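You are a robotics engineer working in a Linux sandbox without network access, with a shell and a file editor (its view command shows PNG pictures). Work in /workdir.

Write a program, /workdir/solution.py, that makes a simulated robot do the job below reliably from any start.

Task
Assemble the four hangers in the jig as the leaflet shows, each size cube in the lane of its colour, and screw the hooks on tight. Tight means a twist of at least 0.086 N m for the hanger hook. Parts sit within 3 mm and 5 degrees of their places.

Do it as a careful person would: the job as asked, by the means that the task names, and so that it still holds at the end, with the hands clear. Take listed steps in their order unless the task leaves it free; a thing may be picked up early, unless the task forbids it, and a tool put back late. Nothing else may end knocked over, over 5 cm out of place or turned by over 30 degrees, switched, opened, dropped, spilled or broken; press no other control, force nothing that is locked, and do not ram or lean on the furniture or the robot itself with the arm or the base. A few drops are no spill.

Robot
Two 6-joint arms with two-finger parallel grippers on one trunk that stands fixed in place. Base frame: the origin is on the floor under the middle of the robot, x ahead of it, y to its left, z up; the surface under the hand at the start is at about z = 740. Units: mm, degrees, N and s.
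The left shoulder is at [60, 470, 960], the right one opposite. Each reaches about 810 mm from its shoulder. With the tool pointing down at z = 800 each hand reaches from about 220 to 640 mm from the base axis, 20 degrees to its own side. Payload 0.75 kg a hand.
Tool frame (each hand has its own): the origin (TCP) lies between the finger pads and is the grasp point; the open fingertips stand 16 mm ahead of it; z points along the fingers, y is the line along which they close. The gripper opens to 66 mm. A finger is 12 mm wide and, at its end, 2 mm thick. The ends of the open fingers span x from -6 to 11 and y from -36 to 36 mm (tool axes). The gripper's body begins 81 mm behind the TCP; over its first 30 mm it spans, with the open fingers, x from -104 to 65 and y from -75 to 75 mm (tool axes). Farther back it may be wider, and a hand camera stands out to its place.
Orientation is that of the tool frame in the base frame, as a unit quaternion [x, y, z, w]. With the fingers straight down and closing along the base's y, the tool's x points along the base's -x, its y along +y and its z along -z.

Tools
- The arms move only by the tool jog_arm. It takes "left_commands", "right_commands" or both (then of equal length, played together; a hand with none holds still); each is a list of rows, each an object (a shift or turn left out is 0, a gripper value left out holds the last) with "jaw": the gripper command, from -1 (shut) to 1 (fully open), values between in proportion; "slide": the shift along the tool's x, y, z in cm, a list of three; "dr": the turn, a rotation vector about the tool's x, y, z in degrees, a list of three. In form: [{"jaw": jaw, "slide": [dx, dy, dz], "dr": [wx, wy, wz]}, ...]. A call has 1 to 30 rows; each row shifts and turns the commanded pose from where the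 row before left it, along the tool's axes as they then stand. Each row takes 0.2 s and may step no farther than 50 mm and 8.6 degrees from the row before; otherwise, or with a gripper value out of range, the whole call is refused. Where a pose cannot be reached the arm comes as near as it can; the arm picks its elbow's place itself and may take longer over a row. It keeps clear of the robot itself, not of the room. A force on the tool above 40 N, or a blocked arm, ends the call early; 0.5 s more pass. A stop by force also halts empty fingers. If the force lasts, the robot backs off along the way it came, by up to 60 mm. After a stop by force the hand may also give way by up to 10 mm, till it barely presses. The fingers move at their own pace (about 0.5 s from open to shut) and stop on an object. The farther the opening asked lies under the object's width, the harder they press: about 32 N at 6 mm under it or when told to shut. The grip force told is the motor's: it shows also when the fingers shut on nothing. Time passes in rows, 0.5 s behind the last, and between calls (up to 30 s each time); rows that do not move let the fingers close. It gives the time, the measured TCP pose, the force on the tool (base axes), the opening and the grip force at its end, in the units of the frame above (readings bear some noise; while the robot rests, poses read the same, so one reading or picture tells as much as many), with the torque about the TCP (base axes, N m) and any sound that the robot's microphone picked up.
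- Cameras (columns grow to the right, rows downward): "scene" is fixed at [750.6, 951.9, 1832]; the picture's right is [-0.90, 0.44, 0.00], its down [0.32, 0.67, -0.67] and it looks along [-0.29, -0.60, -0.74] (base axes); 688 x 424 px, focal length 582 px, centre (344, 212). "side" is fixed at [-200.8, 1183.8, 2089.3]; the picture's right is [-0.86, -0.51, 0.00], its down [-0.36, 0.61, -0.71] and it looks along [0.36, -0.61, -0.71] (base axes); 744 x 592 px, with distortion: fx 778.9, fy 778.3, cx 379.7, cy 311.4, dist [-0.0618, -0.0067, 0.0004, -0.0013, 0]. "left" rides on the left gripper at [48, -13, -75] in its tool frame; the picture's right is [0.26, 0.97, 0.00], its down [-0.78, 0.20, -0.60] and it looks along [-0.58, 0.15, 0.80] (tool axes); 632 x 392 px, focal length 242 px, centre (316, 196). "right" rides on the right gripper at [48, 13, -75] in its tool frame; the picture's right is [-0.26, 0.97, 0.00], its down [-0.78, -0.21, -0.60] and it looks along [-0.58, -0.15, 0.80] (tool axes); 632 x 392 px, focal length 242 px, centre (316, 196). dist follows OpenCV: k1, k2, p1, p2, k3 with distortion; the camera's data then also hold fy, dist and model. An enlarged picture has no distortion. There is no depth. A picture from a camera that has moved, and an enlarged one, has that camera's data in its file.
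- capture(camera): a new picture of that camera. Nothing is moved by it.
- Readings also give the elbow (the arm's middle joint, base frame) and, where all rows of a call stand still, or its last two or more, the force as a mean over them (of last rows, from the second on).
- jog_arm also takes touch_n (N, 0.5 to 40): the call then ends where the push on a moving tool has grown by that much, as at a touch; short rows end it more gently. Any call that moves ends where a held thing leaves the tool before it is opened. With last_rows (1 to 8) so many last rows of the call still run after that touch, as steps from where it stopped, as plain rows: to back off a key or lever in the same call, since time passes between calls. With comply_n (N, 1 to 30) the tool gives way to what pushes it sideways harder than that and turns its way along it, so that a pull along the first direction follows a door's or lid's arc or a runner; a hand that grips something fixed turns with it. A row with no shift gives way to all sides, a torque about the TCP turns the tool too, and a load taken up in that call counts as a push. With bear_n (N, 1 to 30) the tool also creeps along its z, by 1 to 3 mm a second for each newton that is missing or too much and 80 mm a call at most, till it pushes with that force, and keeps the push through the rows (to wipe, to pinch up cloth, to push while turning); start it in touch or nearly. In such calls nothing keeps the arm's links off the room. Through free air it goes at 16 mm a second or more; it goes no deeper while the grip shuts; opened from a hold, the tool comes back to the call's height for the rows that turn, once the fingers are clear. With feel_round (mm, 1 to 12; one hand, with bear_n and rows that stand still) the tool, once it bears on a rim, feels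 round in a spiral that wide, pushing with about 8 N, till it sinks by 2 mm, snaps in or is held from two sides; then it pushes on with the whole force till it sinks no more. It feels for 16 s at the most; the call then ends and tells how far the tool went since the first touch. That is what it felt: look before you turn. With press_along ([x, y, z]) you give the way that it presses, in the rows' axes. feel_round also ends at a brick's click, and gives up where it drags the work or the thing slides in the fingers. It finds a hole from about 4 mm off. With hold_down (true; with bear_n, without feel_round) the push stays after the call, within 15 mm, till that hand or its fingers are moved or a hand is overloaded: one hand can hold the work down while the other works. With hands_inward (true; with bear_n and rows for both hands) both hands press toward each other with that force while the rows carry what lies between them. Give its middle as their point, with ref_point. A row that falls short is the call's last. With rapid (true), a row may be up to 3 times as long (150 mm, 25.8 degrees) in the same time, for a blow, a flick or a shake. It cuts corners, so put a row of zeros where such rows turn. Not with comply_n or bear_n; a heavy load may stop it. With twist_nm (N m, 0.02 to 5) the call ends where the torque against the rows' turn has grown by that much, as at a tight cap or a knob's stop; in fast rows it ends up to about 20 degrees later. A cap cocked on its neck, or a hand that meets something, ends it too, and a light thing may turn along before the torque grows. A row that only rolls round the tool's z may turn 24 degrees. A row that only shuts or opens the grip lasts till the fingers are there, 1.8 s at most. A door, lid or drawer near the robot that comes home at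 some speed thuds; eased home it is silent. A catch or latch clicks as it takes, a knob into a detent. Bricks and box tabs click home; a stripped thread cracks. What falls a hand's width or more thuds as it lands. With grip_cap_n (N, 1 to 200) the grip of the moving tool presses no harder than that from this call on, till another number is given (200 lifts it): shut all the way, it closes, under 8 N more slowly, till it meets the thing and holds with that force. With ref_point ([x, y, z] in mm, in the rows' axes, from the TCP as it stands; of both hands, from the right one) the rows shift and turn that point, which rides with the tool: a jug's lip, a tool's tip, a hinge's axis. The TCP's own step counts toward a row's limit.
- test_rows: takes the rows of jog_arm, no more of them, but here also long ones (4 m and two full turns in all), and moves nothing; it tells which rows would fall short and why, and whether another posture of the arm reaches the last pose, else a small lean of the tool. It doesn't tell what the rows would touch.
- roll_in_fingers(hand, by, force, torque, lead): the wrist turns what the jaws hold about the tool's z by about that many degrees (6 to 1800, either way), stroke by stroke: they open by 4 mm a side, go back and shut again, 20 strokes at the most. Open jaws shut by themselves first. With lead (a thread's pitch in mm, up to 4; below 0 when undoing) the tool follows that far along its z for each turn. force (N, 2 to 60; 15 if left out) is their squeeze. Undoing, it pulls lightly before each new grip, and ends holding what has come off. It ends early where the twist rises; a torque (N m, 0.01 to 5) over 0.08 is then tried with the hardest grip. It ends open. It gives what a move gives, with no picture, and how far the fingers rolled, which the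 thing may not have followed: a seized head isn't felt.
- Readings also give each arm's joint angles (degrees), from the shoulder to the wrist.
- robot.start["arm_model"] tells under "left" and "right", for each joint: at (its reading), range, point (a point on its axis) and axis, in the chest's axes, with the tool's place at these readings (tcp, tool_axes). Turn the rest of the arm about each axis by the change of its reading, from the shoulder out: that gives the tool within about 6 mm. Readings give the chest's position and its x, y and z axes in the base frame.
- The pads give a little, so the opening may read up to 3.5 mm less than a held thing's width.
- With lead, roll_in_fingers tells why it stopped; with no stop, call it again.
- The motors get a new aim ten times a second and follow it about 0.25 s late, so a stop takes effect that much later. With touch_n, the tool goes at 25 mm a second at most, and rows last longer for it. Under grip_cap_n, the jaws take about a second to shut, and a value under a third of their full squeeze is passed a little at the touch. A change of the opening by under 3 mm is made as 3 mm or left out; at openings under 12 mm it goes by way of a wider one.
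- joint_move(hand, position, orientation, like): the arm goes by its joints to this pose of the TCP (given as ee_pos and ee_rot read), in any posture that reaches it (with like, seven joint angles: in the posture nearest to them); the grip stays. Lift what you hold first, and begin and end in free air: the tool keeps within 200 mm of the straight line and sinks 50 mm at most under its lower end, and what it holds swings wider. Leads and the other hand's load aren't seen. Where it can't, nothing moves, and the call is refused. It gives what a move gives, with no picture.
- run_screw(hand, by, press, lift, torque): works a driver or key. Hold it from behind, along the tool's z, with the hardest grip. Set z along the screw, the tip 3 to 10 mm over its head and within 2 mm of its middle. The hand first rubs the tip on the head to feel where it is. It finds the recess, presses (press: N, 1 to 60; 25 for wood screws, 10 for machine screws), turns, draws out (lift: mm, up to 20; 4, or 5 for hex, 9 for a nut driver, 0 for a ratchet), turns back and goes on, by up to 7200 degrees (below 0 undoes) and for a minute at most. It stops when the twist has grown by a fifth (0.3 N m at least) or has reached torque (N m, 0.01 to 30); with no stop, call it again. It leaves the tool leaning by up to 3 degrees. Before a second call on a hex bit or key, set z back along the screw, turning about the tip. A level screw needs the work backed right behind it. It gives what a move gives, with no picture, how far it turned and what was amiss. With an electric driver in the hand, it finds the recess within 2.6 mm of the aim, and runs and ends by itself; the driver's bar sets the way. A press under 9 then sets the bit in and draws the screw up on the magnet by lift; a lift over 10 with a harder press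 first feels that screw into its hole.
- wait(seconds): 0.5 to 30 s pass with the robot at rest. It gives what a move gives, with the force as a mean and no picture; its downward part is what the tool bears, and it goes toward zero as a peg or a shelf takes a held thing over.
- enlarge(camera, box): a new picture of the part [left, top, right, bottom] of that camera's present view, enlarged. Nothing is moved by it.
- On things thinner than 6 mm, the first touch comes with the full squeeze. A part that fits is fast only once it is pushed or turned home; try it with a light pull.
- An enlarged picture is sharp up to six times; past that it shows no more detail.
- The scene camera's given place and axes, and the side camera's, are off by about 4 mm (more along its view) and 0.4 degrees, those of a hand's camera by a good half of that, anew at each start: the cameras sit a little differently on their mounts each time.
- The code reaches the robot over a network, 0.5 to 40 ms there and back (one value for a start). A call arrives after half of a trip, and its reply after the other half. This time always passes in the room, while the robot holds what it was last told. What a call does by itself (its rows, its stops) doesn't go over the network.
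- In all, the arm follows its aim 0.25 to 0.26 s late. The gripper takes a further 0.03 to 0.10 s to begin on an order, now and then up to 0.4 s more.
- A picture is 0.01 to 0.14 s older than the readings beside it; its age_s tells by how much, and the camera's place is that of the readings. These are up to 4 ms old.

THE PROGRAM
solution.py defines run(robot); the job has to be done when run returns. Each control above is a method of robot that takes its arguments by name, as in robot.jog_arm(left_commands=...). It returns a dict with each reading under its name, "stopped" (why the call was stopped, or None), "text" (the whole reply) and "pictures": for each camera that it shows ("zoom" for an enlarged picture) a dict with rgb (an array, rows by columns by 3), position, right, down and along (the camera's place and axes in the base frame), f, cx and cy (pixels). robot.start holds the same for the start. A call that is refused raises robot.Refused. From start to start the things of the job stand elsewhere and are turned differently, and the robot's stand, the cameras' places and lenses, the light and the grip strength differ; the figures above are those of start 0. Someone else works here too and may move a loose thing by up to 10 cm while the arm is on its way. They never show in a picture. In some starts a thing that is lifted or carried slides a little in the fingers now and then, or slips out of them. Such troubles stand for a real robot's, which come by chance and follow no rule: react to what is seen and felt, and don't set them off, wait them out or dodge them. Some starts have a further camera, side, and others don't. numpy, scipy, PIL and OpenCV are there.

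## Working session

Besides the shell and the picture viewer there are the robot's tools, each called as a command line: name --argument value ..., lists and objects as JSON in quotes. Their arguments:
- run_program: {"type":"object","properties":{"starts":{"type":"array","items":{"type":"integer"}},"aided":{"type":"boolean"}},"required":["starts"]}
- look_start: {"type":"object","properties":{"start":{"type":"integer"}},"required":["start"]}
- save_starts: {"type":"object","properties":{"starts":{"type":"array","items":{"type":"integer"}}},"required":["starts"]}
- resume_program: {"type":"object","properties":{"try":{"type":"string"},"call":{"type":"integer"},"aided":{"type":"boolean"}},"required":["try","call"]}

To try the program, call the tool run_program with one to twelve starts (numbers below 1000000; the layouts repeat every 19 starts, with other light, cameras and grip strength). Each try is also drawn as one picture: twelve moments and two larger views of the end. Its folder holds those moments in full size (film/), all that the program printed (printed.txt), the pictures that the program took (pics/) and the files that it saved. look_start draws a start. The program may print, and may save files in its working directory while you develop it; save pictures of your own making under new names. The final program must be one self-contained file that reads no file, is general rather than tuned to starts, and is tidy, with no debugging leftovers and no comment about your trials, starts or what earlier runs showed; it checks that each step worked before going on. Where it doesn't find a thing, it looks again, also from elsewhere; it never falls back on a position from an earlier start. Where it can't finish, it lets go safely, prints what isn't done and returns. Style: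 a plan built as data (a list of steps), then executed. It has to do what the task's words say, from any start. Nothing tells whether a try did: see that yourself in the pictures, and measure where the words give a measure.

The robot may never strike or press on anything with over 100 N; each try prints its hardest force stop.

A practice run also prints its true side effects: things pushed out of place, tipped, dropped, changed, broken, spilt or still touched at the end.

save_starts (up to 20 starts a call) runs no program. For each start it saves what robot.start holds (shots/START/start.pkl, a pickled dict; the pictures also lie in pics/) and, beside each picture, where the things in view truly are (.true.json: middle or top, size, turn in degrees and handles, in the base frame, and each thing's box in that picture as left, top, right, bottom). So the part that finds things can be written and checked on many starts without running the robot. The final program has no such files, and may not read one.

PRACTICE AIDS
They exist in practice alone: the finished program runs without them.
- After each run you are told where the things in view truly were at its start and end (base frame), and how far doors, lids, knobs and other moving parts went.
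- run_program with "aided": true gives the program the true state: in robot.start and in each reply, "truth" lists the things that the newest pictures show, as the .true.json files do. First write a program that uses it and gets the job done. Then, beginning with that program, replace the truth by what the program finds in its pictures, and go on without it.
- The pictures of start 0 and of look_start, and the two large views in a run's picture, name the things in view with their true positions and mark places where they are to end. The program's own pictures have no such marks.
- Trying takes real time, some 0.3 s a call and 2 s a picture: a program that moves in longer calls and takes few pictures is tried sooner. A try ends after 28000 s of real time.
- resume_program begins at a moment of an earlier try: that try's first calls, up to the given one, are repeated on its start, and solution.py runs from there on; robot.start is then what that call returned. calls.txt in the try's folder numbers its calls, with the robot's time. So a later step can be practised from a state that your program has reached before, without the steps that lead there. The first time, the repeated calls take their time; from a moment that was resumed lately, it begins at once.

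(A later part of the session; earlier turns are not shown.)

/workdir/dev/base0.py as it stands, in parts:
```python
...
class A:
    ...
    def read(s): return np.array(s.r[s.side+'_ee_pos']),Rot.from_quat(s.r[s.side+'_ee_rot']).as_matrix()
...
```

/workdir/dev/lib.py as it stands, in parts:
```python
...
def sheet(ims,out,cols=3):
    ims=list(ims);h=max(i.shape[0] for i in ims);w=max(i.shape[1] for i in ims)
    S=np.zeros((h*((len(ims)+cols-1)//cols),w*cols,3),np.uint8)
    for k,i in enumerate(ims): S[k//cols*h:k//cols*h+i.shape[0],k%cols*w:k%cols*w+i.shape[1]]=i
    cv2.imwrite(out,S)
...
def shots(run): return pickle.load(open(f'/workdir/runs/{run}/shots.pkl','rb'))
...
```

```bash
cd /workdir; cat src/40_calib.py src/50_cell.py src/60_plan.py
```

```text
# ---------------------------------------------------------------- calibration

ERROR_SPREAD = np.r_[np.full(6, 3 * RAD), 2, 2, 10, np.full(3, 2.5), np.full(3, 0.25 * RAD)]


@dataclass
class Sighting:
    """Where the jig stood before a hand's camera at some joint readings."""
    arm: Arm
    q: np.ndarray
    mount: np.ndarray
    jig: np.ndarray
    whitening: np.ndarray

    def misfit(self, errors, jig):
        miss = inv(self.arm.tool(self.q, errors) @ nudged(self.mount, errors[9:]) @ self.jig) @ jig
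        return self.whitening @ np.r_[miss[:3, 3], rotvec(miss[:3, :3])]


def sighting(arm, view, fit):
    floor = np.diag(np.r_[np.full(3, 0.3), np.full(3, 0.04 * RAD)] ** 2)
    whitening = np.linalg.cholesky(np.linalg.inv(np.linalg.inv(fit.weight) + floor)).T
    return Sighting(arm, arm.q.copy(), view.mount, inv(view.pose) @ fit.pose, whitening)


def adjust(sightings, jig):
    """Fits the arms' errors and the jig's place to the sightings. Gives the jig's pose and each sighting's misfit."""
    arms = list(dict.fromkeys(s.arm for s in sightings))

    def unpack(x):
        return dict(zip(arms, x[3:].reshape(-1, 15) * ERROR_SPREAD)), flat_pose((x[0], x[1], FLOOR_Z), x[2] * RAD)

    def misfit(x):
        errors, T = unpack(x)
        return np.concatenate([s.misfit(errors[s.arm], T) for s in sightings] + [x[3:]])

    start = np.concatenate([jig[:2, 3], [yaw_of(jig) / RAD]] + [arm.errors / ERROR_SPREAD for arm in arms])
    result = least_squares(misfit, start, loss='soft_l1', f_scale=2.5, max_nfev=40)
    errors, jig = unpack(result.x)
    for arm in arms:
        arm.errors = errors[arm]
    return jig, np.linalg.norm(result.fun[:6 * len(sightings)].reshape(-1, 6), axis=1)


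def viewpoints(arm, target, headings, slants, rolls, distances):
    """The postures from which the arm's camera sees the target, in the part of its picture that the fingers leave free.

    Angles are in degrees: headings count from the shoulder's bearing, slants from straight down."""
    for heading, slant, roll, distance in product(headings, slants, rolls, distances):
        R = rot_z(arm.bearing(target) + heading * RAD) @ rot_y(math.pi - slant * RAD) @ rot_z((roll + 90) * RAD)
        q = arm.joints(pose(R @ rot_x(-14 * RAD), target - distance * R[:, 2]) @ inv(arm.lens))
        if q is not None:
            yield q


# ---------------------------------------------------------------- the workplace

def fixture(T, *pieces):
    return Thing('fixture', T, pieces=list(pieces))


class Cell:
    """What is known of the workplace, and moves that keep clear of it."""

    def __init__(self, robot):
        self.robot = robot
        self.left, self.right = self.arms = [Arm(robot, 'left'), Arm(robot, 'right')]
        self.things = [fixture(np.eye(4), box((0, 1200), (-900, 900), (0, TABLE_Z)),
                               box((-200, 182), (-610, 610), (0, 838)))]
        self.unknown = fixture(np.eye(4), box((0, 1200), (-900, 900), (0, 850)))     # till the table is surveyed
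        self.things.append(self.unknown)
        self.jig = None

    def other(self, arm):
        return self.right if arm is self.left else self.left

    def obstacles(self, arm, *but):
        """Everything that the arm may hit, the other hand included."""
        other = self.other(arm)
        hand = fixture(other.tcp, box((-30, 30), (-60, 60), (-80, 16)), box((-106, 67), (-78, 78), (-240, -72)))
        return Obstacles([thing for thing in self.things if thing is not arm.load and thing not in but] + [hand])

    def route(self, arm, goal):
        """The lowest way to the goal that keeps clear of everything, as joint vectors."""
        room = self.obstacles(arm)
        ends = [arm.tcp, arm.tool(goal)]
        tight = [room.clearance(arm.points(T)) for T in ends]
        for rise in (0, 30, 60, 100, 150, 210):
            top = min(T[2, 3] for T in ends) + rise
            via = [q if top <= T[2, 3] else arm.lifted(q, top - T[2, 3]) for q, T in zip((arm.q, goal), ends)]
            if any(q is None for q in via):
                continue
            path = []
            for a, b in zip([arm.q] + via, via + [goal]):
                if a is not b:
                    length, angle = gap(arm.tool(a), arm.tool(b))
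                    path += [a + share * (b - a) for share in eased(max(length / 36, angle / (7 * RAD), abs(b - a).max() / (9 * RAD)))]
            checks = [arm.tool(q) for pair in zip([arm.q] + path, path) for q in (sum(pair) / 2, pair[1])]
            if all(room.clearance(arm.points(T)) > min([22] + [0.8 * c - 1 + 0.2 * gap(T, end)[0] for c, end in zip(tight, ends)])
                   for T in checks):
                return path
        raise Trouble(f'no clear way for the {arm.side} arm')

    def travel(self, arm, goal):
        path = self.route(arm, goal)
        arm.drift[:] = 0
        arm.follow(path, rest=2)

    def park(self, arm):
        side = np.sign(arm.shoulder[1])
        T = pose(hand_axes(0, 0), (arm.shoulder[0] + 260, arm.shoulder[1] - 30 * side, 1030))
        if gap(arm.tcp, T)[0] > 20:
            self.travel(arm, arm.posture(T))

    def make_room(self, arm):
        self.park(self.other(arm))

    def free_views(self, arm, postures, margin=30):
        room = self.obstacles(arm)
        return [q for q in postures if arm.strain(q) < 0.7 and room.clearance(arm.points(arm.tool(q))) > margin]

    def find_jig(self, arm):
        """Looks round from above till the empty jig is seen."""
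        for heading, reach in product((50, 35, 65), (470, 380)):
            R = hand_axes(-np.sign(arm.shoulder[1]) * heading * RAD, 10 * RAD)
            self.travel(arm, arm.joints(pose(R, (arm.shoulder + reach * unit(-R[:, 0] * (1, 1, 0))) * (1, 1, 0) + 990 * UP)))
            view = look(arm)
            fit = measure_empty_jig(view)
            if fit:
                return sighting(arm, view, fit), fit.pose
        raise Trouble('the jig is not to be seen')

    def calibrate(self):
        """Finds the jig, and from pictures of it how the hands truly stand at given readings."""
        self.jig = self.jig or Thing('jig', np.eye(4))
        sightings = []
        for arm in self.arms:
            self.park(arm)
            arm.reset_aim()
        for arm in reversed(self.arms):
            first, rough = self.find_jig(arm)
            own = [first]
            jig = adjust(own, rough)[0]
            options = self.free_views(arm, viewpoints(arm, apply(jig, (0, 25, 0)), (-40, -20, 0, 20, 40), (10, 22, 34, 46),
                                                      (-50, -25, 0, 25, 50), (240, 310)), 25)
            visited = [arm.q]
            while len(own) < 8 and len(visited) < 15:
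                spread = np.array([min(np.linalg.norm(q - old) for old in visited) for q in options])
                near = np.array([np.linalg.norm(q - arm.q) for q in options])
                visited.append(options[int(np.argmax(spread - 0.35 * near))])
                self.travel(arm, visited[-1])
                view = look(arm)
                fit = measure_empty_jig(view)
                if fit:
                    own.append(sighting(arm, view, fit))
                    jig = adjust(own, jig)[0]
            self.park(arm)
            sightings += own
        self.jig.pose, misfits = adjust(sightings, jig)
        self.things.append(self.jig)


# ---------------------------------------------------------------- choosing grips

TIP = np.array([2.5, 0.0, 16.0])        # the middle of the fingertips, in the tool frame
STEEPEST = 63 * RAD
LIFT, HEADROOM = 25.0, 12.0             # straight up out of a rack; above a stud before coming down


def grip(point, R, depth):
    """The tool pose with these axes at which the fingertips reach that far beyond the point."""
    return pose(R, point + depth * R[:, 2] - R @ TIP)


def backed(T, distance):
    """The hand drawn back, halfway between its own axis and straight up."""
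    return shifted(T, distance * unit(UP - T[:3, 2]))


def spins(count):
    return [pose(rot_z(2 * math.pi * k / count)) for k in range(count)]


def degrees(first, last, step):
    return np.arange(first, last + 0.1, step) * RAD


@dataclass
class Handling:
    """How a kind of part is taken and set down."""
    grips: list             # tool poses in the part's frame, each with a cost
    alike: list             # turns that leave the part as it was
    width: float            # between the pads
    opening: float          # of the jaws, on the way in and out
    hover: float            # from how far the hand comes in
    entry: float            # how far above its place the part meets the stud or slot
    lead: tuple             # the point of the part that meets it


HANDLING = {
    'bar': Handling([(grip((0, 0, 74), hand_axes(h, t), 8), 0) for h in degrees(0, 170, 10) for t in degrees(0, 60, 7.5)],
                    spins(2), 5, 24, 50, BLOCK_TOP, (0, 0, 0)),
    'yoke': Handling([(grip((0, -y, z), hand_axes(90 * RAD, t), 5), (y - 15) ** 2 / 2000)
                      for y, z in ((15, 47), (30, 43), (45, 36), (60, 30)) for t in degrees(-30, 60, 5)],
                     spins(2), 14, 32, 50, STUD_TOP - BAR_TOP - 34, (0, 0, 34)),
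    'cube': Handling([(grip((0, 0, 0), hand_axes(0, t), 3), 0) for t in degrees(-175, 180, 5)]
                     + [(grip((0, 0, 0), rot_x(side * 90 * RAD) @ hand_axes(0, t), 3), 0)
                        for side in (-1, 1) for t in degrees(0, 80, 10)],
                     spins(4), 16, 27, 50, STUD_TOP - YOKE_TOP, (0, 0, -8)),
    'hook': Handling([(grip((0, 0, 9), hand_axes(h, t), 4), 0) for h in (0, math.pi) for t in degrees(-30, 55, 5)],
                     spins(1), 13, 28, 85, STUD_TOP - CUBE_TOP, (0, 0, 0)),
}


def reach_cost(arm, T, *near):
    """What it costs the arm to bring the tool to T, and from there to some poses nearby."""
    tilt = math.acos(np.clip(-T[2, 2], -1, 1))
    postures = []
    for X in (T, *near):
        q = arm.joints(X) if tilt < STEEPEST else None
        if q is None or postures and abs(q - postures[0]).max() > 45 * RAD:
            return math.inf
        postures.append(q)
    return 1.5 * max(map(arm.strain, postures)) + 0.4 * (tilt / STEEPEST) ** 2


def squeeze_cost(room, T, opening, hover):
    """What it costs to bring the open hand in to T past the obstacles."""
    points = apply(T, hand_points(opening))
    fingers, body = points[:-len(HAND_BODY)], points[-len(HAND_BODY):]
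    body_room = room.clearance(body, 20)
    if body_room < 6 or room.clearance(fingers, 2) < 1.5:
        return math.inf
    way = [room.clearance(fingers + 5 * UP, 7)] + [room.clearance(apply(backed(T, share * hover), hand_points(opening)), 7)
                                                   for share in (0.3, 0.6)]
    return math.inf if min(way) < 1.5 else 2 * (1 - body_room / 20) ** 2 + 3 * (1 - min(way) / 7) ** 2


def grip_costs(arm, how, poses, rise, room=None, wanted=None):
    """For each grip, its least cost with the part at one of the poses, and that pose."""
    costs, chosen = np.full(len(how.grips), math.inf), [None] * len(how.grips)
    for index, (G, extra) in enumerate(how.grips):
        if wanted is not None and not wanted[index]:
            continue
        options = sorted(((reach_cost(arm, P @ G, backed(P @ G, how.hover), raised(P @ G, rise)) + extra / 2, k)
                          for k, P in enumerate(poses)))
        for cost, k in options:
            if cost < costs[index]:
                cost += squeeze_cost(room, poses[k] @ G, how.opening, how.hover) if room else 0
            if cost < costs[index]:
                costs[index], chosen[index] = cost, poses[k]
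    return costs, chosen


@dataclass
class Leg:
    """One carry: an arm takes the part, lying at start, with a grip, and sets it down at goal."""
    arm: Arm
    start: np.ndarray
    grip: np.ndarray
    goal: np.ndarray
    last: bool
    cost: float             # of the whole way, later legs included


def first_leg(cell, part, goals, stops=()):
    """The first leg of the cheapest way to one of the goals, by way of the stops where the part may change hands."""
    how = HANDLING[part.kind]
    rooms = [cell.obstacles(arm, part) for arm in cell.arms]

    def station(poses, rise):
        found = [grip_costs(arm, how, poses, rise, room) for arm, room in zip(cell.arms, rooms)]
        return np.concatenate([costs for costs, _ in found]), [T for _, chosen in found for T in chosen]

    stations = ([station([part.pose @ A for A in how.alike], LIFT), station(goals, how.entry + HEADROOM)]
                + [station([T @ A for A in how.alike], LIFT + HEADROOM) for T in stops])
    costs = np.array([costs for costs, _ in stations])
    legs = (costs[:, None] + costs[None]).min(2) + 1.5
    to_go = np.where(np.arange(len(stations)) == 1, 0, math.inf)
    for _ in range(2):
        to_go[2:] = (legs + to_go).min(1)[2:]
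    target = int(np.argmin(legs[0] + to_go))
    cost = (legs[0] + to_go)[target]
    if cost == math.inf:
        return None
    best = int(np.argmin(costs[0] + costs[target]))
    arm, index = divmod(best, len(how.grips))
    return Leg(cell.arms[arm], stations[0][1][best], how.grips[index][0], stations[target][1][best], target == 1, cost)


def fork_pose(top, heading, tilt, roll):
    """The hand astride the top of a hook's loop, which lies on the axis of the last joint."""
    R = hand_axes(heading, tilt, roll)
    return pose(R, top - 5 * R[:, 2])


def fork_stance(arm, top, room=None):
    """Cost, heading and tilt of the best stance from which the hand can roll a hook through half a turn."""
    best = (math.inf, 0, 0)
    for tilt, turn in product(degrees(0, 45, 5), degrees(-45, 45, 15)):
        heading = arm.bearing(top) + turn
        poses = [fork_pose(top, heading, tilt, roll) for roll in degrees(-90, 120, 30)]
        cost = max(reach_cost(arm, T, backed(T, 35)) for T in poses[::len(poses) - 1])
        if room and cost < best[0]:
            free = min(room.clearance(arm.points(T, 66), 20) for T in poses)
            cost += math.inf if free < 5 else 2 * (1 - free / 20) ** 2
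        best = min(best, (cost, heading, tilt))
    return best


def far_lane_cost(arm, jig):
    """What the hardest lane costs the arm that sets the yokes and the hooks, with the jig at this pose."""
    lane = max((jig @ pose(p=(x, 0, 0)) for x in LANES.values()), key=lambda T: np.linalg.norm(T[:3, 3] - arm.shoulder))
    return (grip_costs(arm, HANDLING['yoke'], [raised(lane, BAR_TOP) @ A for A in spins(2)], 60)[0].min()
            + grip_costs(arm, HANDLING['hook'], [raised(lane, CUBE_TOP) @ A for A in spins(24)], 25)[0].min()
            + fork_stance(arm, apply(lane, (0, 0, CUBE_TOP + LOOP_TOP)))[0])
```

```bash
cd /workdir; cat src/70_hands.py src/80_job.py dev/aided.py dev/aid.py dev/debug.py dev/lib.py
```

```text
# ---------------------------------------------------------------- handling

PECKS = [(0.0, 0.0)] + [(r * math.cos(a), r * math.sin(a)) for r, count in ((1.2, 6), (2.3, 12))
                        for a in (np.arange(count) * (count // 2 + 1 if count > 6 else 1) * 2 * math.pi / count)]


class Hands:
    """Takes, sets down and screws on parts."""

    def __init__(self, cell, eyes):
        self.cell, self.eyes = cell, eyes

    def come_to(self, arm, T, opening, hover):
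        self.cell.make_room(arm)
        arm.jaws(opening)
        self.cell.travel(arm, arm.posture(backed(T, hover)))

    def close_in(self, arm, T):
        arm.glide(backed(T, 12), learn=0.5)
        arm.settle(T, 0.7, TIP)

    def withdraw(self, arm, distance):
        arm.glide(backed(arm.tcp, distance))

    def take(self, leg, part):
        """Takes the part and lifts it, if it still is where the leg expects it."""
        arm, how = leg.arm, HANDLING[part.kind]
        part.pose = leg.start
        self.come_to(arm, part.pose @ leg.grip, how.opening, how.hover)
        self.eyes.confirm(arm, part)
        T = part.pose @ leg.grip
        self.close_in(arm, T)
        arm.jaws(0)
        if abs(arm.opening - how.width + 1) > 2.2:
            found = arm.opening
            arm.jaws(how.opening)
            self.withdraw(arm, how.hover)
            raise Trouble(f'the jaws shut to {found:.0f} mm, not on the {part.kind}')
        arm.load, arm.hold = part, inv(T) @ part.pose
        arm.hold[:3, 3] += (arm.tcp[:3, :3].T @ (T[:3, 3] - arm.tcp[:3, 3])) * (1, 0, 1)
        arm.glide(raised(arm.tcp, LIFT))
        self.eyes.check_hold(arm)

    def lower(self, arm, goal, height):
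        """Aims the held part that far above the goal; tells how far above it the part has got."""
        lead = HANDLING[arm.load.kind].lead
        arm.glide(raised(goal, height) @ inv(arm.hold), step=6)
        return (apply(arm.tcp @ arm.hold, lead) - apply(goal, lead))[2]

    def thread(self, arm, goal, entry, depth):
        """Feels the held part onto a stud or into a slot, by light touches round the spot. Gives the goal as felt."""
        lead = apply(arm.hold, HANDLING[arm.load.kind].lead)
        for count, offset in enumerate(PECKS):
            trial = shifted(goal, (*offset, 0))
            arm.settle(raised(trial, entry + 2.5) @ inv(arm.hold), 0.45, lead)
            height = self.lower(arm, trial, entry - depth - 2)
            log('   peck', count, round(height - entry, 1), (apply(arm.tcp, lead) - apply(goal, HANDLING[arm.load.kind].lead))[:2])
            if height < entry - depth:
                return trial
            arm.glide(raised(trial, entry + 3.5) @ inv(arm.hold))
        raise Trouble(f'the {arm.load.kind} does not go on')

    def put(self, arm, goal, seat):
        """Sets the held part down at the goal: on the seat, which is the jig or a bar's stud, or on a bare top."""
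        part, how = arm.load, HANDLING[arm.load.kind]
        entry = how.entry if seat else LIFT
        self.cell.travel(arm, arm.posture(raised(goal, entry + HEADROOM) @ inv(arm.hold)))
        self.eyes.check_hold(arm)
        if seat:
            goal = self.eyes.measure_seat(arm, seat, goal)
            arm.glide(raised(goal, entry + 5) @ inv(arm.hold), learn=0.5)
            self.thread(arm, goal, entry, 1.8 if part.kind == 'hook' else 3)
        else:
            arm.settle(raised(goal, 5) @ inv(arm.hold))
        rest = THREAD if part.kind == 'hook' else 0
        for height in np.arange(entry - 16, rest + 2, -12):
            self.lower(arm, goal, height)
        height = self.lower(arm, goal, rest - 2) - rest
        log('   down', round(height, 1), arm.force)
        if height > 2.5:
            raise Trouble(f'the {part.kind} stops {height:.0f} mm short of its place')
        arm.glide(arm.tcp)
        arm.jaws(how.opening)
        arm.load, part.pose = None, raised(goal, rest)
        self.withdraw(arm, how.hover)

    def swing_jig(self, arm, pivot, angle):
        """Slides the jig round a pivot, holding it by the end that is nearer to the arm."""
        jig = self.cell.jig
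        end = np.sign(apply(inv(jig.pose), arm.shoulder)[1])
        goal = turned_about(jig.pose, pivot, angle)
        grips = [grip((x, 119 * end, 16), hand_axes(h, t), 4) for x in (-70, 0, 70) for h in (0, math.pi) for t in degrees(0, 40, 10)]
        room = self.cell.obstacles(arm, jig)
        G = min(grips, key=lambda G: abs(G[0, 3]) / 100 + sum(reach_cost(arm, T @ G, backed(T @ G, 50))
                                                              + squeeze_cost(room, T @ G, 46, 50) for T in (jig.pose, goal)))
        self.come_to(arm, jig.pose @ G, 46, 50)
        self.close_in(arm, jig.pose @ G)
        arm.jaws(0)
        log('   jig grip', arm.opening)
        start = arm.tcp
        arm.follow([arm.posture(turned_about(start, pivot, share * angle)) for share in eased(12)], rest=2)
        log('   jig drag', arm.force, arm.moment, gap(arm.tcp, turned_about(start, pivot, angle)))
        arm.glide(arm.tcp)
        arm.jaws(46)
        moved = arm.tcp @ inv(start) @ jig.pose
        jig.pose = flat_pose((*moved[:2, 3], FLOOR_Z), yaw_of(moved))
        self.withdraw(arm, 50)

    def roll(self, arm, angle, **options):
        """Rolls the last joint alone. Tells whether it got there unhindered."""
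        count = math.ceil(abs(angle) / (20 * RAD))
        return arm.spin([angle / count] * count, **options)

    def screw(self, arm, hook):
        """Spins the hook down, half a turn at a stroke, with the fingers as a fork on its loop, and pulls it tight."""
        top = apply(hook.pose, (0, 0, LOOP_TOP - 1))
        cost, heading, tilt = fork_stance(arm, top, self.cell.obstacles(arm, hook))
        if cost == math.inf:
            raise Trouble('there is no room to turn the hook')
        wire = hand_axes(heading, tilt).T @ hook.pose[:3, 0]
        roll = wrap(math.atan2(wire[1], wire[0]), math.pi)
        log('   fork', round(cost, 2), round(heading / RAD), round(tilt / RAD), round(roll / RAD))
        self.come_to(arm, fork_pose(top, heading, tilt, roll), 40, 35)
        self.eyes.confirm(arm, hook)
        turned, twist = 0.0, 0.0
        for stroke in range(17):
            if stroke % 4 == 0:
                sunk = min(turned / (2 * math.pi) * PITCH + 0.6, THREAD)
                arm.settle(fork_pose(apply(hook.pose, (0, 0, LOOP_TOP - sunk)), heading, tilt, roll), 0.8, TIP)
            arm.jaws(FORK)
            start = arm.q[5]
            free = self.roll(arm, math.pi / 2 - roll, twist_nm=0.12)
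            twist = arm.twist
            log('   stroke', stroke, free, round(arm.q[5] / RAD), round(twist, 2), arm.opening, arm.force)
            if not free or twist > 0.12:
                twist = self.tighten(arm)
            roll += (arm.q[5] - start) * arm.sense
            turned += (arm.q[5] - start) * arm.sense
            arm.jaws(66)
            if twist > TIGHT:
                break
            if roll > math.pi / 2 - 0.1:
                self.roll(arm, -math.pi)
                roll -= math.pi
        across = arm.tcp[:3, 1]
        hook.pose = flat_pose(hook.place - THREAD * UP, math.atan2(-across[0], across[1]))
        self.withdraw(arm, 35)
        log('   turns', turned / 2 / math.pi, 'twist', twist)
        if twist <= TIGHT:
            raise Trouble('the hook does not get tight')

    def tighten(self, arm):
        """Turns on in small steps for as long as the twist keeps rising. Gives the twist that was reached."""
        for step in range(7):
            arm.spin([7 * RAD, 0, 0])
            log('     tighten', round(arm.q[5] / RAD), round(arm.twist, 2), arm.opening)
            if arm.twist > TIGHT or step > 2 and arm.twist < 0.1:
                break
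        return arm.twist


FORK, TIGHT = 5.0, 0.27


# ---------------------------------------------------------------- the job

class Job:
    """The steps that the plan is made of."""

    HEIGHTS = {'bar': 0, 'yoke': BAR_TOP, 'cube': YOKE_TOP + 8, 'hook': CUBE_TOP}

    def __init__(self, robot):
        self.cell = Cell(robot)
        self.eyes = Eyes(self.cell)
        self.hands = Hands(self.cell, self.eyes)
        self.hangers = {colour: {} for colour in COLOURS}       # the parts that are in place, by kind

    def lane(self, colour):
        return self.cell.jig.pose @ pose(p=(LANES[colour], 0, 0))

    def far_first(self, arm):
        return sorted(COLOURS, key=lambda colour: -np.linalg.norm(self.lane(colour)[:3, 3] - arm.shoulder))

    def loose(self, kind, colour):
        fitted = [part for hanger in self.hangers.values() for part in hanger.values()]
        return [thing for thing in self.cell.things
                if thing.kind == kind and thing not in fitted and (kind != 'cube' or thing.colour == colour)]

    def bring_jig_in_reach(self):
        arm, jig = self.cell.right, self.cell.jig
        pivot = apply(jig.pose, (0, -77 * np.sign(apply(inv(jig.pose), arm.shoulder)[1]), 0))
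        costs = {angle: far_lane_cost(arm, turned_about(jig.pose, pivot, angle)) + abs(angle) / (12 * RAD) + 0.8 * (angle != 0)
                 for angle in np.array([0, -8, 8, -12, 12, -16, 16, -19, 19]) * RAD}
        angle = min(costs, key=costs.get)
        log('jig costs', np.array(list(costs.values())))
        if angle:
            self.hands.swing_jig(arm, pivot, angle)
            self.eyes.measure_jig(arm)

    def stops(self, part, colour):
        """Places where the part can be set down on its way, to be taken anew."""
        cell = self.cell
        if part.kind == 'bar':
            return [self.lane(other) for other in COLOURS if other != colour and not self.hangers[other]]
        if part.kind != 'cube':
            return []
        room = Obstacles([thing for thing in cell.things if thing is not part])
        spots = [apply(cell.bench.pose, (x, y, (TRAY_Z if x > -212 else TABLE_Z) + 8))
                 for x in (-238, -185, -145, -50, 30) for y in range(-420, 100, 40)]
        spots = [p for p in spots if room.clearance(p + np.r_[ring(8, -3), ring(17, -3)]) > 4.5]
        shared = sorted(spots, key=lambda p: max(np.linalg.norm(p - arm.shoulder) for arm in cell.arms) + 0.5 * abs(p[0] - 380))
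        handy = sorted(spots, key=lambda p: np.linalg.norm(p[:2] - cell.left.shoulder[:2] - (380, -230)))
        turns = [rot_z(a) for a in degrees(0, 75, 15)]
        if part.pose[2, 2] < 0.5:
            turns += [rot_z(a) @ rot_x(90 * RAD) for a in degrees(0, 330, 30)]
        return [pose(R, p) for p in shared[:5:2] + handy[:1] for R in turns]

    def fit(self, kind, colour):
        """Brings a part of that kind to its place on the hanger in the lane of that colour."""
        hanger = self.hangers[colour]
        for _ in range(4):
            seat = hanger.get('bar', self.cell.jig)
            place = raised(seat.pose if hanger else self.lane(colour), self.HEIGHTS[kind])
            goals = [place @ A for A in (spins(24) if kind == 'hook' else HANDLING[kind].alike)]
            part, leg = self.choose(self.loose(kind, colour), colour, goals)
            log(f'{kind} {colour}: {leg.arm.side} from {leg.start[:3, 3]} to {leg.goal[:3, 3]} tilt',
                round(math.acos(-(leg.start @ leg.grip)[2, 2]) / RAD), round(math.acos(-(leg.goal @ leg.grip)[2, 2]) / RAD), 'cost', round(leg.cost, 2))
            self.hands.take(leg, part)
            self.hands.put(leg.arm, leg.goal, seat if leg.last or kind == 'bar' else None)
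            self.eyes.confirm(leg.arm, part)
            if leg.last:
                hanger[kind] = part
                return
        raise Trouble(f'the {kind} does not get to its place')

    def choose(self, parts, colour, goals):
        """The part that is easiest to bring to a goal, and its first leg."""
        if not parts:
            raise Trouble('no such part is to be seen')
        options = [(part, first_leg(self.cell, part, goals)) for part in parts]
        if not any(leg and leg.cost < 4 for _, leg in options):
            options = [(part, first_leg(self.cell, part, goals, self.stops(part, colour))) for part in parts]
        options = [option for option in options if option[1]]
        if not options:
            raise Trouble('no grip takes the part to its place')
        return min(options, key=lambda option: option[1].cost)

    def tighten(self, colour):
        self.hands.screw(self.cell.right, self.hangers[colour]['hook'])
class Eyes:
    def __init__(s,cell): s.cell=cell
    def true_pose(s,kind,t):
        return s.W@flat_pose(np.array(t['centre'])-(0,0,MID[kind]),(t['yaw']+(90 if kind in('bar','yoke','jig') else 0))*RAD)
    def near(s,part,P):
        c=[t for t in ROBOT[0].last['truth'] if t['name'].endswith(part.kind) and (part.kind!='cube' or t['name'].startswith(part.colour))]
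        mid=apply(P,(0,0,MID[part.kind]))
        if not c: return None,None
        t=min(c,key=lambda t:np.linalg.norm(apply(s.W,t['centre'])-mid));return t,apply(s.W,t['centre'])-mid
    def strips(s,arm,targets,tag):
        C=s.cell;arm.jaws(0)
        for P,h,sl in targets:
            b=arm.bearing(P)/RAD
            o=C.free_views(arm,viewpoints(arm,np.array(P,float),[h-b],[sl,sl+10,sl+20,sl+30],(0,),(310,270)),20)
            if o: C.travel(arm,o[0]);snap(tag,arm)
            else: log('no view',P)
    def survey(s):
        C=s.cell;T=ROBOT[0].start['truth'];by=lambda k:[t for t in T if t['name'].endswith(k)]
        j=by('jig')[0];s.W=np.eye(4);s.W=C.jig.pose@inv(s.true_pose('jig',j));log('W',s.W[:3,3],yaw_of(s.W)/RAD)
        for A in C.arms: log(A.side,(A.errors[:6]/RAD),A.errors[6:12])
        jx,jy=C.jig.place[:2]
        s.strips(C.right,[((jx+dx,jy-300,770),0,sl) for dx,sl in((-110,0),(0,10),(110,15))]+[((jx-110,jy-310,770),-60,30)],'survey');C.park(C.right)
        s.strips(C.left,[((jx+dx,jy+330,770),0,sl) for dx,sl in((-140,0),(-20,10),(90,15),(200,25))],'survey');C.park(C.left)
        parts=[Thing(k,s.true_pose(k,t),t['name'].split()[0] if k=='cube' else '') for k in('bar','yoke','hook','cube') for t in by(k)]
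        for p in parts:
            if p.kind!='cube': p.pose[2,3]=752
        o=np.mean([t['centre'] for t in by('bar')],0);C.bench=Thing('bench',s.W@flat_pose((o[0],o[1],0),0))
        parts=[p for p in parts if p.kind!='hook']+[Thing('hook',C.bench.pose@pose(None,(-162.5,-508-68*k,752))) for k in range(4)]
        s.lying=[t['name'].split()[0] for t in by('cube') if t['tilt']>45]
        C.things.remove(C.unknown);C.things+=parts+[C.bench]
        pickle.dump(dict(W=s.W,bench=C.bench.pose,jig=C.jig.pose,truth=T),open('world.pkl','wb'))
    def confirm(s,arm,part):
        snap('confirm '+part.kind,arm,part=part.pose.copy(),colour=part.colour);t,d=s.near(part,part.pose)
        if t is None: log('   (no truth)');return
        if part.kind=='hook' and 60<np.linalg.norm(d)<72: return
        log('   confirm',d.round(1),t['yaw'],t['tilt'])
        if np.linalg.norm(d)>6 or t['tilt']>10:
            log('!!! MOVED',t);part.pose=s.true_pose(part.kind,t);raise Trouble('moved' if t['tilt']<10 else 'fallen')
    def check_hold(s,arm):
        part=arm.load;snap('hold '+part.kind,arm,colour=part.colour);t,d=s.near(part,arm.tcp@arm.hold)
        if t is None: log('   (no truth)');return
        log('   hold',d.round(1),t['yaw'],t['tilt'],arm.opening)
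        if part.kind=='hook' and np.linalg.norm(d)>30 and arm.opening>9: return
        if np.linalg.norm(d)>2.5:
            log('!!! SLIP',t)
            if arm.opening<2: raise Trouble('lost')
            arm.hold[:3,3]+=arm.tcp[:3,:3].T@d
    def measure_seat(s,arm,seat,goal):
        lead=apply(goal,HANDLING[arm.load.kind].lead)
        snap('seat '+arm.load.kind,arm,apply(seat.pose,(0,0,STUD_TOP)) if seat.kind=='bar' else lead,60,seat=seat.pose.copy(),goal=goal.copy())
        return goal
    def measure_jig(s,arm):
        C=s.cell;o=C.free_views(arm,viewpoints(arm,apply(C.jig.pose,(0,25,0)),(0,-20,20),(22,34,46),(0,-25,25),(280,240)),25)
        C.travel(arm,o[0]);v=snap('jig',arm);f=measure_empty_jig(v);t,d=s.near(C.jig,C.jig.pose)
        log('   jig: guess',C.jig.place,yaw_of(C.jig.pose)/RAD,'seen',f.pose[:3,3],yaw_of(f.pose)/RAD,'true',apply(s.W,t['centre']),t['yaw'])
        f=track([v],PATCHES,flat_pose((*f.pose[:2,3],FLOOR_Z),yaw_of(f.pose)),(5,5,.1,.01,.01,2),(3,1.5,1),Obstacles([Thing('jig',f.pose,pieces=SHAPES['jig'][1:])]),label_marks)
        C.jig.pose=f.pose
def steps(job):
    C=job.cell
    yield 'calibrate',C.calibrate
    yield 'survey',job.eyes.survey
    yield 'jig',job.bring_jig_in_reach
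    for kind,arm in(('bar',C.left),('yoke',C.right),('cube',C.left),('hook',C.right)):
        for colour in job.far_first(arm):
            if kind in('cube','hook') and colour in job.eyes.lying: continue
            yield f'{kind}_{colour}',lambda:job.fit(kind,colour)
            if kind=='hook' and (SCREW=='all' or colour==job.far_first(arm)[0]): yield f'screw_{colour}',lambda:job.tighten(colour)
def run(robot):
    try:
        if RESUME:
            (job,done),robot=restore(RESUME,robot);ROBOT[0]=robot
        else: robot=ROBOT[0]=Counting(robot);job=Job(robot);done=[]
        for name,act in steps(job):
            if name in done: continue
            for attempt in range(2):
                try: act();break
                except Trouble as e:
                    log('TROUBLE',name,e)
                    if str(e)!='moved': scene(robot,job.cell.jig.place,3);return
            done.append(name);checkpoint(name,(job,done),robot)
        for A in job.cell.arms: job.cell.park(A)
    finally: pickle.dump(SHOTS,open('shots.pkl','wb'))
SCREW='first'

SHOTS=[];ROBOT=[None]
def log(*a): print(f'{ROBOT[0].t:5.0f} {ROBOT[0].n:4d}',*a,flush=True)
def snap(tag,arm,target=None,span=None,**extra):
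    v=look(arm,target,span);SHOTS.append(dict(tag=tag,side=arm.side,rgb=v.rgb.astype(np.uint8),f=v.f,c=v.centre+.5,pose=v.pose,tcp=arm.tcp,opening=arm.opening,hold=arm.hold,truth=ROBOT[0].last.get('truth'),n=ROBOT[0].n,**extra));return v
def scene(robot,P,k=6,cam='scene'):
    c=robot.start['pictures'].get(cam)
    X=np.array(P)-c['position'];u=c['cx']+c['f']*(X@c['right'])/(X@c['along']);w=c['cy']+c['f']*(X@c['down'])/(X@c['along'])
    H,W=c['rgb'].shape[:2];robot.enlarge(camera=cam,box=[u-W/2/k,w-H/2/k,u+W/2/k,w+H/2/k])
MID={'bar':47,'yoke':29,'hook':37.5,'cube':0,'jig':4.8}

# ---- dev only
import pickle,sys,types,os,time
def _register():
    m=types.ModuleType('<run_path>');m.__dict__.update(globals());sys.modules['<run_path>']=m
class Counting:
    def __init__(s,robot,n=0): s._r=robot;s.n=n;s.start=robot.start;s.Refused=robot.Refused;s.t=0;s.last=None
    def __getattr__(s,k):
        f=getattr(s._r,k)
        def g(**kw):
            s.n+=1;r=f(**kw);s.t=r.get('t',s.t);s.last=r;return r
        return g
class _P(pickle.Pickler):
    def persistent_id(s,o): return 'robot' if isinstance(o,Counting) else None
def checkpoint(name,obj,robot):
    _register()
    with open(f'ck_{name}.pkl','wb') as f: _P(f).dump((obj,robot.n,robot.start))
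    print(f'[{name} call {robot.n} t {robot.t:.0f} cpu {time.process_time():.0f}]',flush=True)
def restore(path,robot):
    _register();R=Counting(robot)
    class U(pickle.Unpickler):
        def persistent_load(s,p): return R
    obj,R.n,R.start=U(open(path,'rb')).load();return obj,R
np.set_printoptions(precision=2,suppress=True,linewidth=200)
import glob,pickle,json,sys,time,os
from PIL import Image
for _f in sorted(glob.glob('/workdir/src/*.py')): exec(compile(open(_f).read(),_f,'exec'))
np.set_printoptions(precision=2,suppress=True,linewidth=180)
def loadpic(p):
    c=json.load(open(p[:-4]+'.json'));c['rgb']=np.array(Image.open(p).convert('RGB'));return c
def overlay(view,items,scale=1,gamma=1):
    im=cv2.resize((255*(view.rgb[...,::-1]/255)**gamma).astype(np.uint8),None,fx=scale,fy=scale,interpolation=cv2.INTER_CUBIC)
    for it in items:
        pieces,T=it[:2];col=it[2] if len(it)>2 else (255,0,255)
        P,n,o=outline(view,pieces,T,5/scale)
        for p in view.project(apply(T,P)): cv2.circle(im,tuple(np.round((p+.5)*scale-.5).astype(int)),0 if scale<2 else 1,col,-1)
    return im
def sheet(ims,out,cols=3):
    ims=list(ims);h=max(i.shape[0] for i in ims);w=max(i.shape[1] for i in ims)
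    S=np.zeros((h*((len(ims)+cols-1)//cols),w*cols,3),np.uint8)
    for k,i in enumerate(ims): S[k//cols*h:k//cols*h+i.shape[0],k%cols*w:k%cols*w+i.shape[1]]=i
    cv2.imwrite(out,S)
def view_of(s):
    return View(dict(rgb=s['rgb'],f=s['f'],cx=s['c'][0],cy=s['c'][1]),s['pose'],np.eye(4))
def shots(run): return pickle.load(open(f'/workdir/runs/{run}/shots.pkl','rb'))
def rectify(v,T,xs,ys,res=.5):
    X,Y=np.meshgrid(np.arange(*xs,res),np.arange(*ys,res));P=apply(T,np.stack([X,Y,0*X],-1))
    im=sample(v.rgb,v.project(P));im[v.depth(P)<10]=0;return im[::-1,:,::-1].astype(np.uint8).copy()
def ticks(im,xs,ys,res,step=10):
    H=im.shape[0]
    for x in range(int(math.ceil(xs[0]/step))*step,int(xs[1]),step):
        for y in range(int(math.ceil(ys[0]/step))*step,int(ys[1]),step):
            p=(int(round((x-xs[0])/res)),H-1-int(round((y-ys[0])/res)));cv2.circle(im,p,1,(255,0,255) if x%50 or y%50 else (255,255,0),-1)
            if x%50==0 and y%50==0: cv2.putText(im,f'{x},{y}',(p[0]+2,p[1]-2),0,.35,(255,0,0),1)
    return im
```

```bash
cd /workdir; cat > /tmp/a.py <<'E'
exec(open('/workdir/dev/lib.py').read())
S=shots('019_start13')
for i,s in enumerate(S): print(i,s['tag'],s['side'],s['rgb'].shape,s['f'],s['pose'][:3,3],s['opening'])
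sheet([s['rgb'][...,::-1] for s in S[:8]],'/tmp/s.png',2)
E
python3 /tmp/a.py; ls runs; head -c 2500 /tmp/dump.txt
```

```text
0 survey right (392, 632, 3) 242.0 [ 406.72 -366.29 1078.99] 0.0
1 survey right (392, 632, 3) 242.0 [ 463.53 -365.53 1074.05] 0.0
2 survey right (392, 632, 3) 242.0 [ 495.57 -367.86 1051.15] 0.0
3 survey right (392, 632, 3) 242.0 [ 328.66 -243.13 1039.89] 0.0
4 survey left (392, 632, 3) 242.0 [ 376.23  261.67 1079.34] 0.0
5 survey left (392, 632, 3) 242.0 [ 442.88  262.65 1075.05] 0.0
6 survey left (392, 632, 3) 242.0 [ 475.83  262.7  1051.62] 0.0
7 survey left (392, 632, 3) 242.0 [ 538.68  262.83 1023.65] 0.0
8 jig right (392, 632, 3) 242.0 [ 435.04 -115.89 1025.79] 45.8
9 confirm bar left (392, 632, 3) 242.0 [428.02 221.93 872.22] 23.9
10 hold bar left (392, 632, 3) 242.0 [453.49 224.08 854.04] 3.4
11 hold bar left (392, 632, 3) 242.0 [310.2  -68.06 876.72] 3.4
12 seat bar left (392, 632, 3) 514.7 [310.2  -68.06 876.72] 3.4
002_start8
003_start17
004_start17
005_start22
005_start3
006_start3
007_start22
007_start3
008_start3
009_start22
009_start3
010_start22
010_start3
011_start7
012_start7
013_start7
014_start7
015_start7
016_start7
017_start7
018_start7
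019_start10
019_start13
== 0 ['scene', 'right', 'left', 'side'] [333.7, 306.5, 1090.9] [396.4, -600.0, 959.3] [-0.0, -0.1, 960.0]
    blue size cube [359.0, 398.0, 760.0] [16.0, 16.0, 16.0] 12.0 0 [752.0, 768.0] 
    green size cube [389.0, 310.0, 760.0] [16.0, 16.0, 16.0] -170.0 0 [752.0, 768.0] 
    hanger bar [435.0, 283.0, 799.0] [250.0, 14.0, 94.0] -90.0 0 [752.0, 846.0] 
    hanger bar [490.0, 283.0, 799.0] [250.0, 14.0, 94.0] -90.0 0 [752.0, 846.0] 
    hanger bar [545.0, 283.0, 799.0] [250.0, 14.0, 94.0] -90.0 0 [752.0, 846.0] 
    hanger bar [600.0, 283.0, 799.0] [250.0, 14.0, 94.0] -90.0 0 [752.0, 846.0] 
    hanger hook [355.0, -361.0, 789.0] [44.0, 13.0, 75.0] 0.0 0 [752.0, 827.0] 
    hanger hook [355.0, -293.0, 789.0] [44.0, 13.0, 75.0] 0.0 0 [752.0, 827.0] 
    hanger hook [355.0, -225.0, 789.0] [44.0, 13.0, 75.0] 0.0 0 [752.0, 827.0] 
    hanger jig [454.0, -40.0, 771.0] [270.0, 256.0, 38.0] -88.0 0 [752.0, 790.0] 
    hanger yoke [435.0, -323.0, 781.0] [250.0, 14.0, 58.0] -90.0 0 [752.0, 810.0] 
    hanger yoke [490.0, -323.0, 781.0] [250.0, 14.0, 58.0] -90.0 0 [752.0, 810.0] 
    hanger yoke [545.0, -323.0, 781.0] [250.0, 14.0, 58.0] -90.0 0 [752.0, 810.0] 
    hanger yoke [600.0, -323.0, 781.0] [250.0, 14.0, 58.0] -90.0 0 [752.0, 810.0] 
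    red size cube [382.0, 469.0, 748.0] [16.0, 16.0, 16.0] 131.0 0 [740.0, 756.0] 
    yellow size cube [395.0, 380.0, 760.0] [16.0, 16.0, 16.0] -56.0 0 [752.0, 768.0] 
== 1 ['scene', 'right', 'left', 'side'] [387.5, 382.4, 1075.4] [396.8, -602.0, 1000.1] [0.0, 0.0, 960.2]
    blue size cube [344.0, 462.0, 748.0] [16.0, 16.0, 16.0] 84.0 0 [740.0, 756.0] 
    green size cube [287.0, 229.0, 760.0] [16.0, 16.0, 16.0] -132.0 0 [752.0, 768.0] 
    hanger bar [385.0, 283.0, 799.0] [250.0, 14.0, 94.0] -90.0 0 [752.0, 846.0] 
    hanger bar [440.0, 283.0, 799.0] [250.0, 14.0, 94.0] -90.0 0 [752.0, 846.0] 
    hanger bar [495.0, 283.0, 799.0] [250.0, 14.0, 94.0] -90.0 0 [752.0, 846.0] 
    hanger bar [550.0, 283.0, 799.0] [250.0, 14.0, 94.0] -90.0 0 [752.0, 846.0] 
    hanger hook [305.0, -361.0, 789.0] [44.0, 13.0, 75.0] 0.0 0 [752.0, 827.0] 
    hanger hook [305.0, -293.0, 789.0] [44.0, 13.0, 75.0] 0.0 0 [752.0, 827.0] 
    hanger hook [305.0, -225.0, 789.0] [44.0, 13.0, 75.0] 0.0 0 [752.0, 827.0] 
    hanger jig [415.0, -20.0, 771.0] [270.0, 256.0, 38.0] -90.0 0 [752.0, 790.0] 
    hanger yoke [385.0, -323.0, 781.0] [250.0, 14.0, 58.0] -90.0 0 [752.0, 810.0] 
    hanger yoke [440.0, -323.0, 781.0] [250.0, 14.0, 58.0] -90.0 0 [752.0, 
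```

View /tmp/s.png

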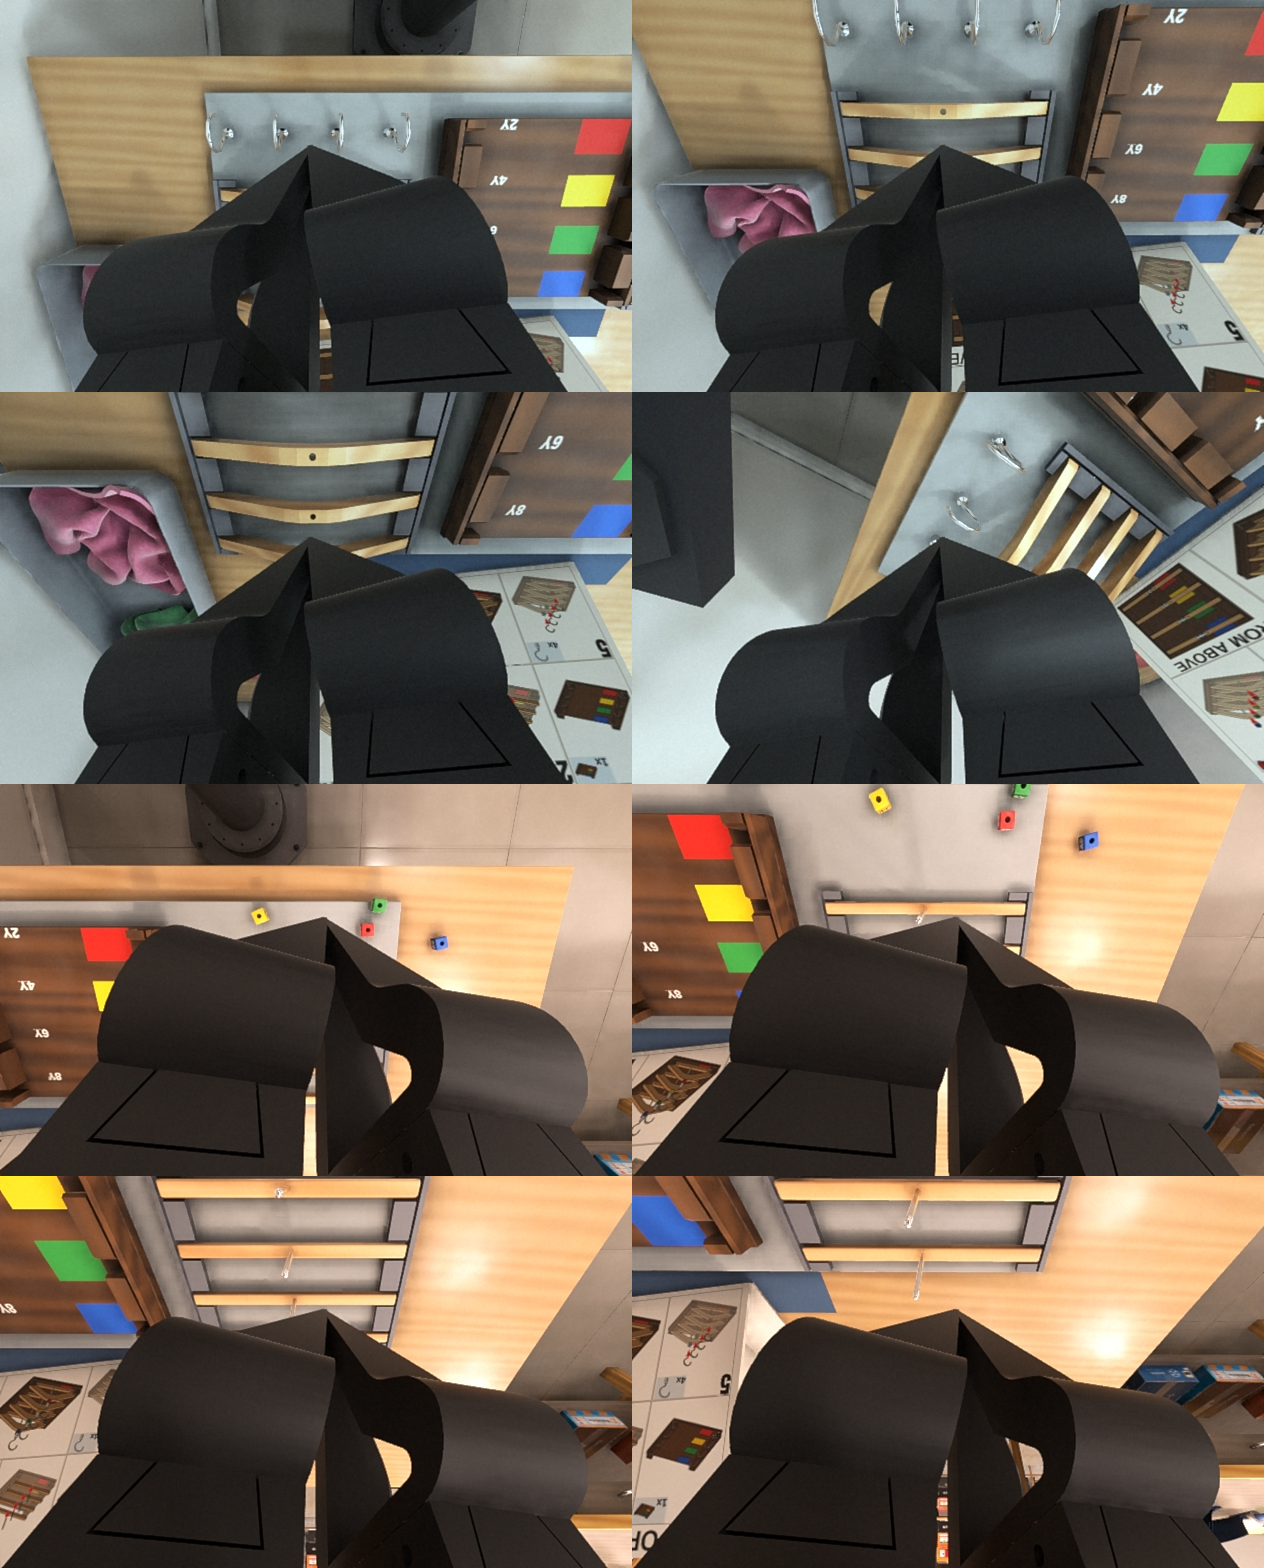

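View /workdir/start0/pics/000_scene.png

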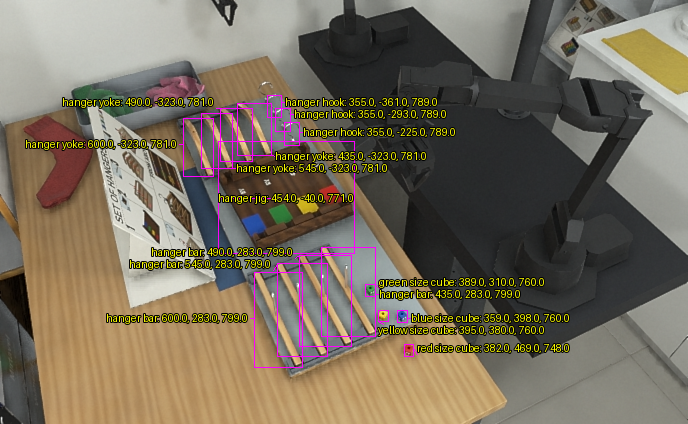

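```bash
cd /workdir; cat > /tmp/a.py <<'E'
exec(open('/workdir/dev/lib.py').read())
for r in ('013_start7','014_start7','017_start7','018_start7','019_start10'):
    S=shots(r);print(r,list(S[0].keys()))
    print('  ',[(i,s['tag'],s['side'][0],round(s['f'])) for i,s in enumerate(S)])
E
python3 /tmp/a.py
```

```text
013_start7 ['tag', 'side', 'rgb', 'f', 'c', 'pose', 'tcp', 'opening', 'hold', 'part']
   [(0, 'bar before', 'l', 242), (1, 'bar open', 'l', 242), (2, 'bar shut', 'l', 242), (3, 'bar lifted', 'l', 242), (4, 'bar liftedz', 'l', 658), (5, 'bar over', 'l', 242), (6, 'bar overz', 'l', 964), (7, 'bar done', 'l', 242), (8, 'bar before', 'l', 242), (9, 'bar open', 'l', 242), (10, 'bar shut', 'l', 242), (11, 'bar lifted', 'l', 242), (12, 'bar liftedz', 'l', 658), (13, 'bar over', 'l', 242), (14, 'bar overz', 'l', 1042), (15, 'bar done', 'l', 242), (16, 'yoke before', 'r', 242), (17, 'yoke open', 'r', 242), (18, 'yoke shut', 'r', 242), (19, 'yoke lifted', 'r', 242), (20, 'yoke liftedz', 'r', 664), (21, 'yoke over', 'r', 242), (22, 'yoke overz', 'r', 832), (23, 'yoke done', 'r', 242), (24, 'yoke before', 'r', 242), (25, 'yoke open', 'r', 242), (26, 'yoke shut', 'r', 242), (27, 'yoke lifted', 'r', 242), (28, 'yoke liftedz', 'r', 664), (29, 'yoke over', 'r', 242), (30, 'yoke overz', 'r', 854), (31, 'yoke done', 'r', 242), (32, 'cube before', 'l', 242), (33, 'cube open', 'l', 242)]
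014_start7 ['tag', 'side', 'rgb', 'f', 'c', 'pose', 'tcp', 'opening', 'hold', 'part']
   [(0, 'cube before', 'l', 242), (1, 'cube open', 'l', 242), (2, 'cube shut', 'l', 242), (3, 'cube lifted', 'l', 242), (4, 'cube liftedz', 'l', 658), (5, 'cube over', 'l', 242), (6, 'cube overz', 'l', 742), (7, 'cube done', 'l', 242), (8, 'cube before', 'l', 242), (9, 'cube open', 'l', 242), (10, 'cube shut', 'l', 242), (11, 'cube lifted', 'l', 242), (12, 'cube liftedz', 'l', 658), (13, 'cube over', 'l', 242), (14, 'cube overz', 'l', 761), (15, 'cube done', 'l', 242), (16, 'hook before', 'r', 242), (17, 'hook open', 'r', 242), (18, 'hook shut', 'r', 242), (19, 'hook lifted', 'r', 242), (20, 'hook liftedz', 'r', 664), (21, 'hook over', 'r', 242), (22, 'hook overz', 'r', 803)]
017_start7 ['tag', 'side', 'rgb', 'f', 'c', 'pose', 'tcp', 'opening', 'hold']
   [(0, 'fork', 'r', 242), (1, 'fork', 'r', 242), (2, 'fork', 'r', 242)]
018_start7 ['tag', 'side', 'rgb', 'f', 'c', 'pose', 'tcp', 'opening', 'hold']
   [(0, 'yoke', 'r', 242), (1, 'yokez', 'r', 494), (2, 'yoke2', 'r', 242), (3, 'yoke2z', 'r', 646), (4, 'hook', 'r', 242), (5, 'hookz', 'r', 726), (6, 'hook2', 'r', 242), (7, 'hook2z', 'r', 719), (8, 'rackA', 'r', 242), (9, 'rackB', 'r', 242), (10, 'rackC', 'r', 242), (11, 'rackCz', 'r', 765), (12, 'far', 'r', 242), (13, 'stud', 'r', 242), (14, 'studz', 'r', 1452), (15, 'rackD', 'l', 242), (16, 'rackE', 'l', 242), (17, 'rackF', 'l', 242), (18, 'rackFz', 'l', 760), (19, 'bar', 'l', 242), (20, 'barz', 'l', 632), (21, 'farL', 'l', 242), (22, 'near', 'l', 242)]
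019_start10 ['tag', 'side', 'rgb', 'f', 'c', 'pose', 'tcp', 'opening', 'hold', 'truth', 'n']
   [(0, 'survey', 'r', 242), (1, 'survey', 'r', 242), (2, 'survey', 'r', 242), (3, 'survey', 'r', 242), (4, 'survey', 'l', 242), (5, 'survey', 'l', 242), (6, 'survey', 'l', 242), (7, 'survey', 'l', 242), (8, 'confirm bar', 'l', 242), (9, 'hold bar', 'l', 242), (10, 'hold bar', 'l', 242), (11, 'seat bar', 'l', 736), (12, 'confirm bar', 'l', 242), (13, 'confirm bar', 'l', 242), (14, 'hold bar', 'l', 242), (15, 'hold bar', 'l', 242), (16, 'seat bar', 'l', 900), (17, 'confirm bar', 'l', 242), (18, 'confirm bar', 'l', 242), (19, 'hold bar', 'l', 242), (20, 'hold bar', 'l', 242), (21, 'seat bar', 'l', 1056)]
```

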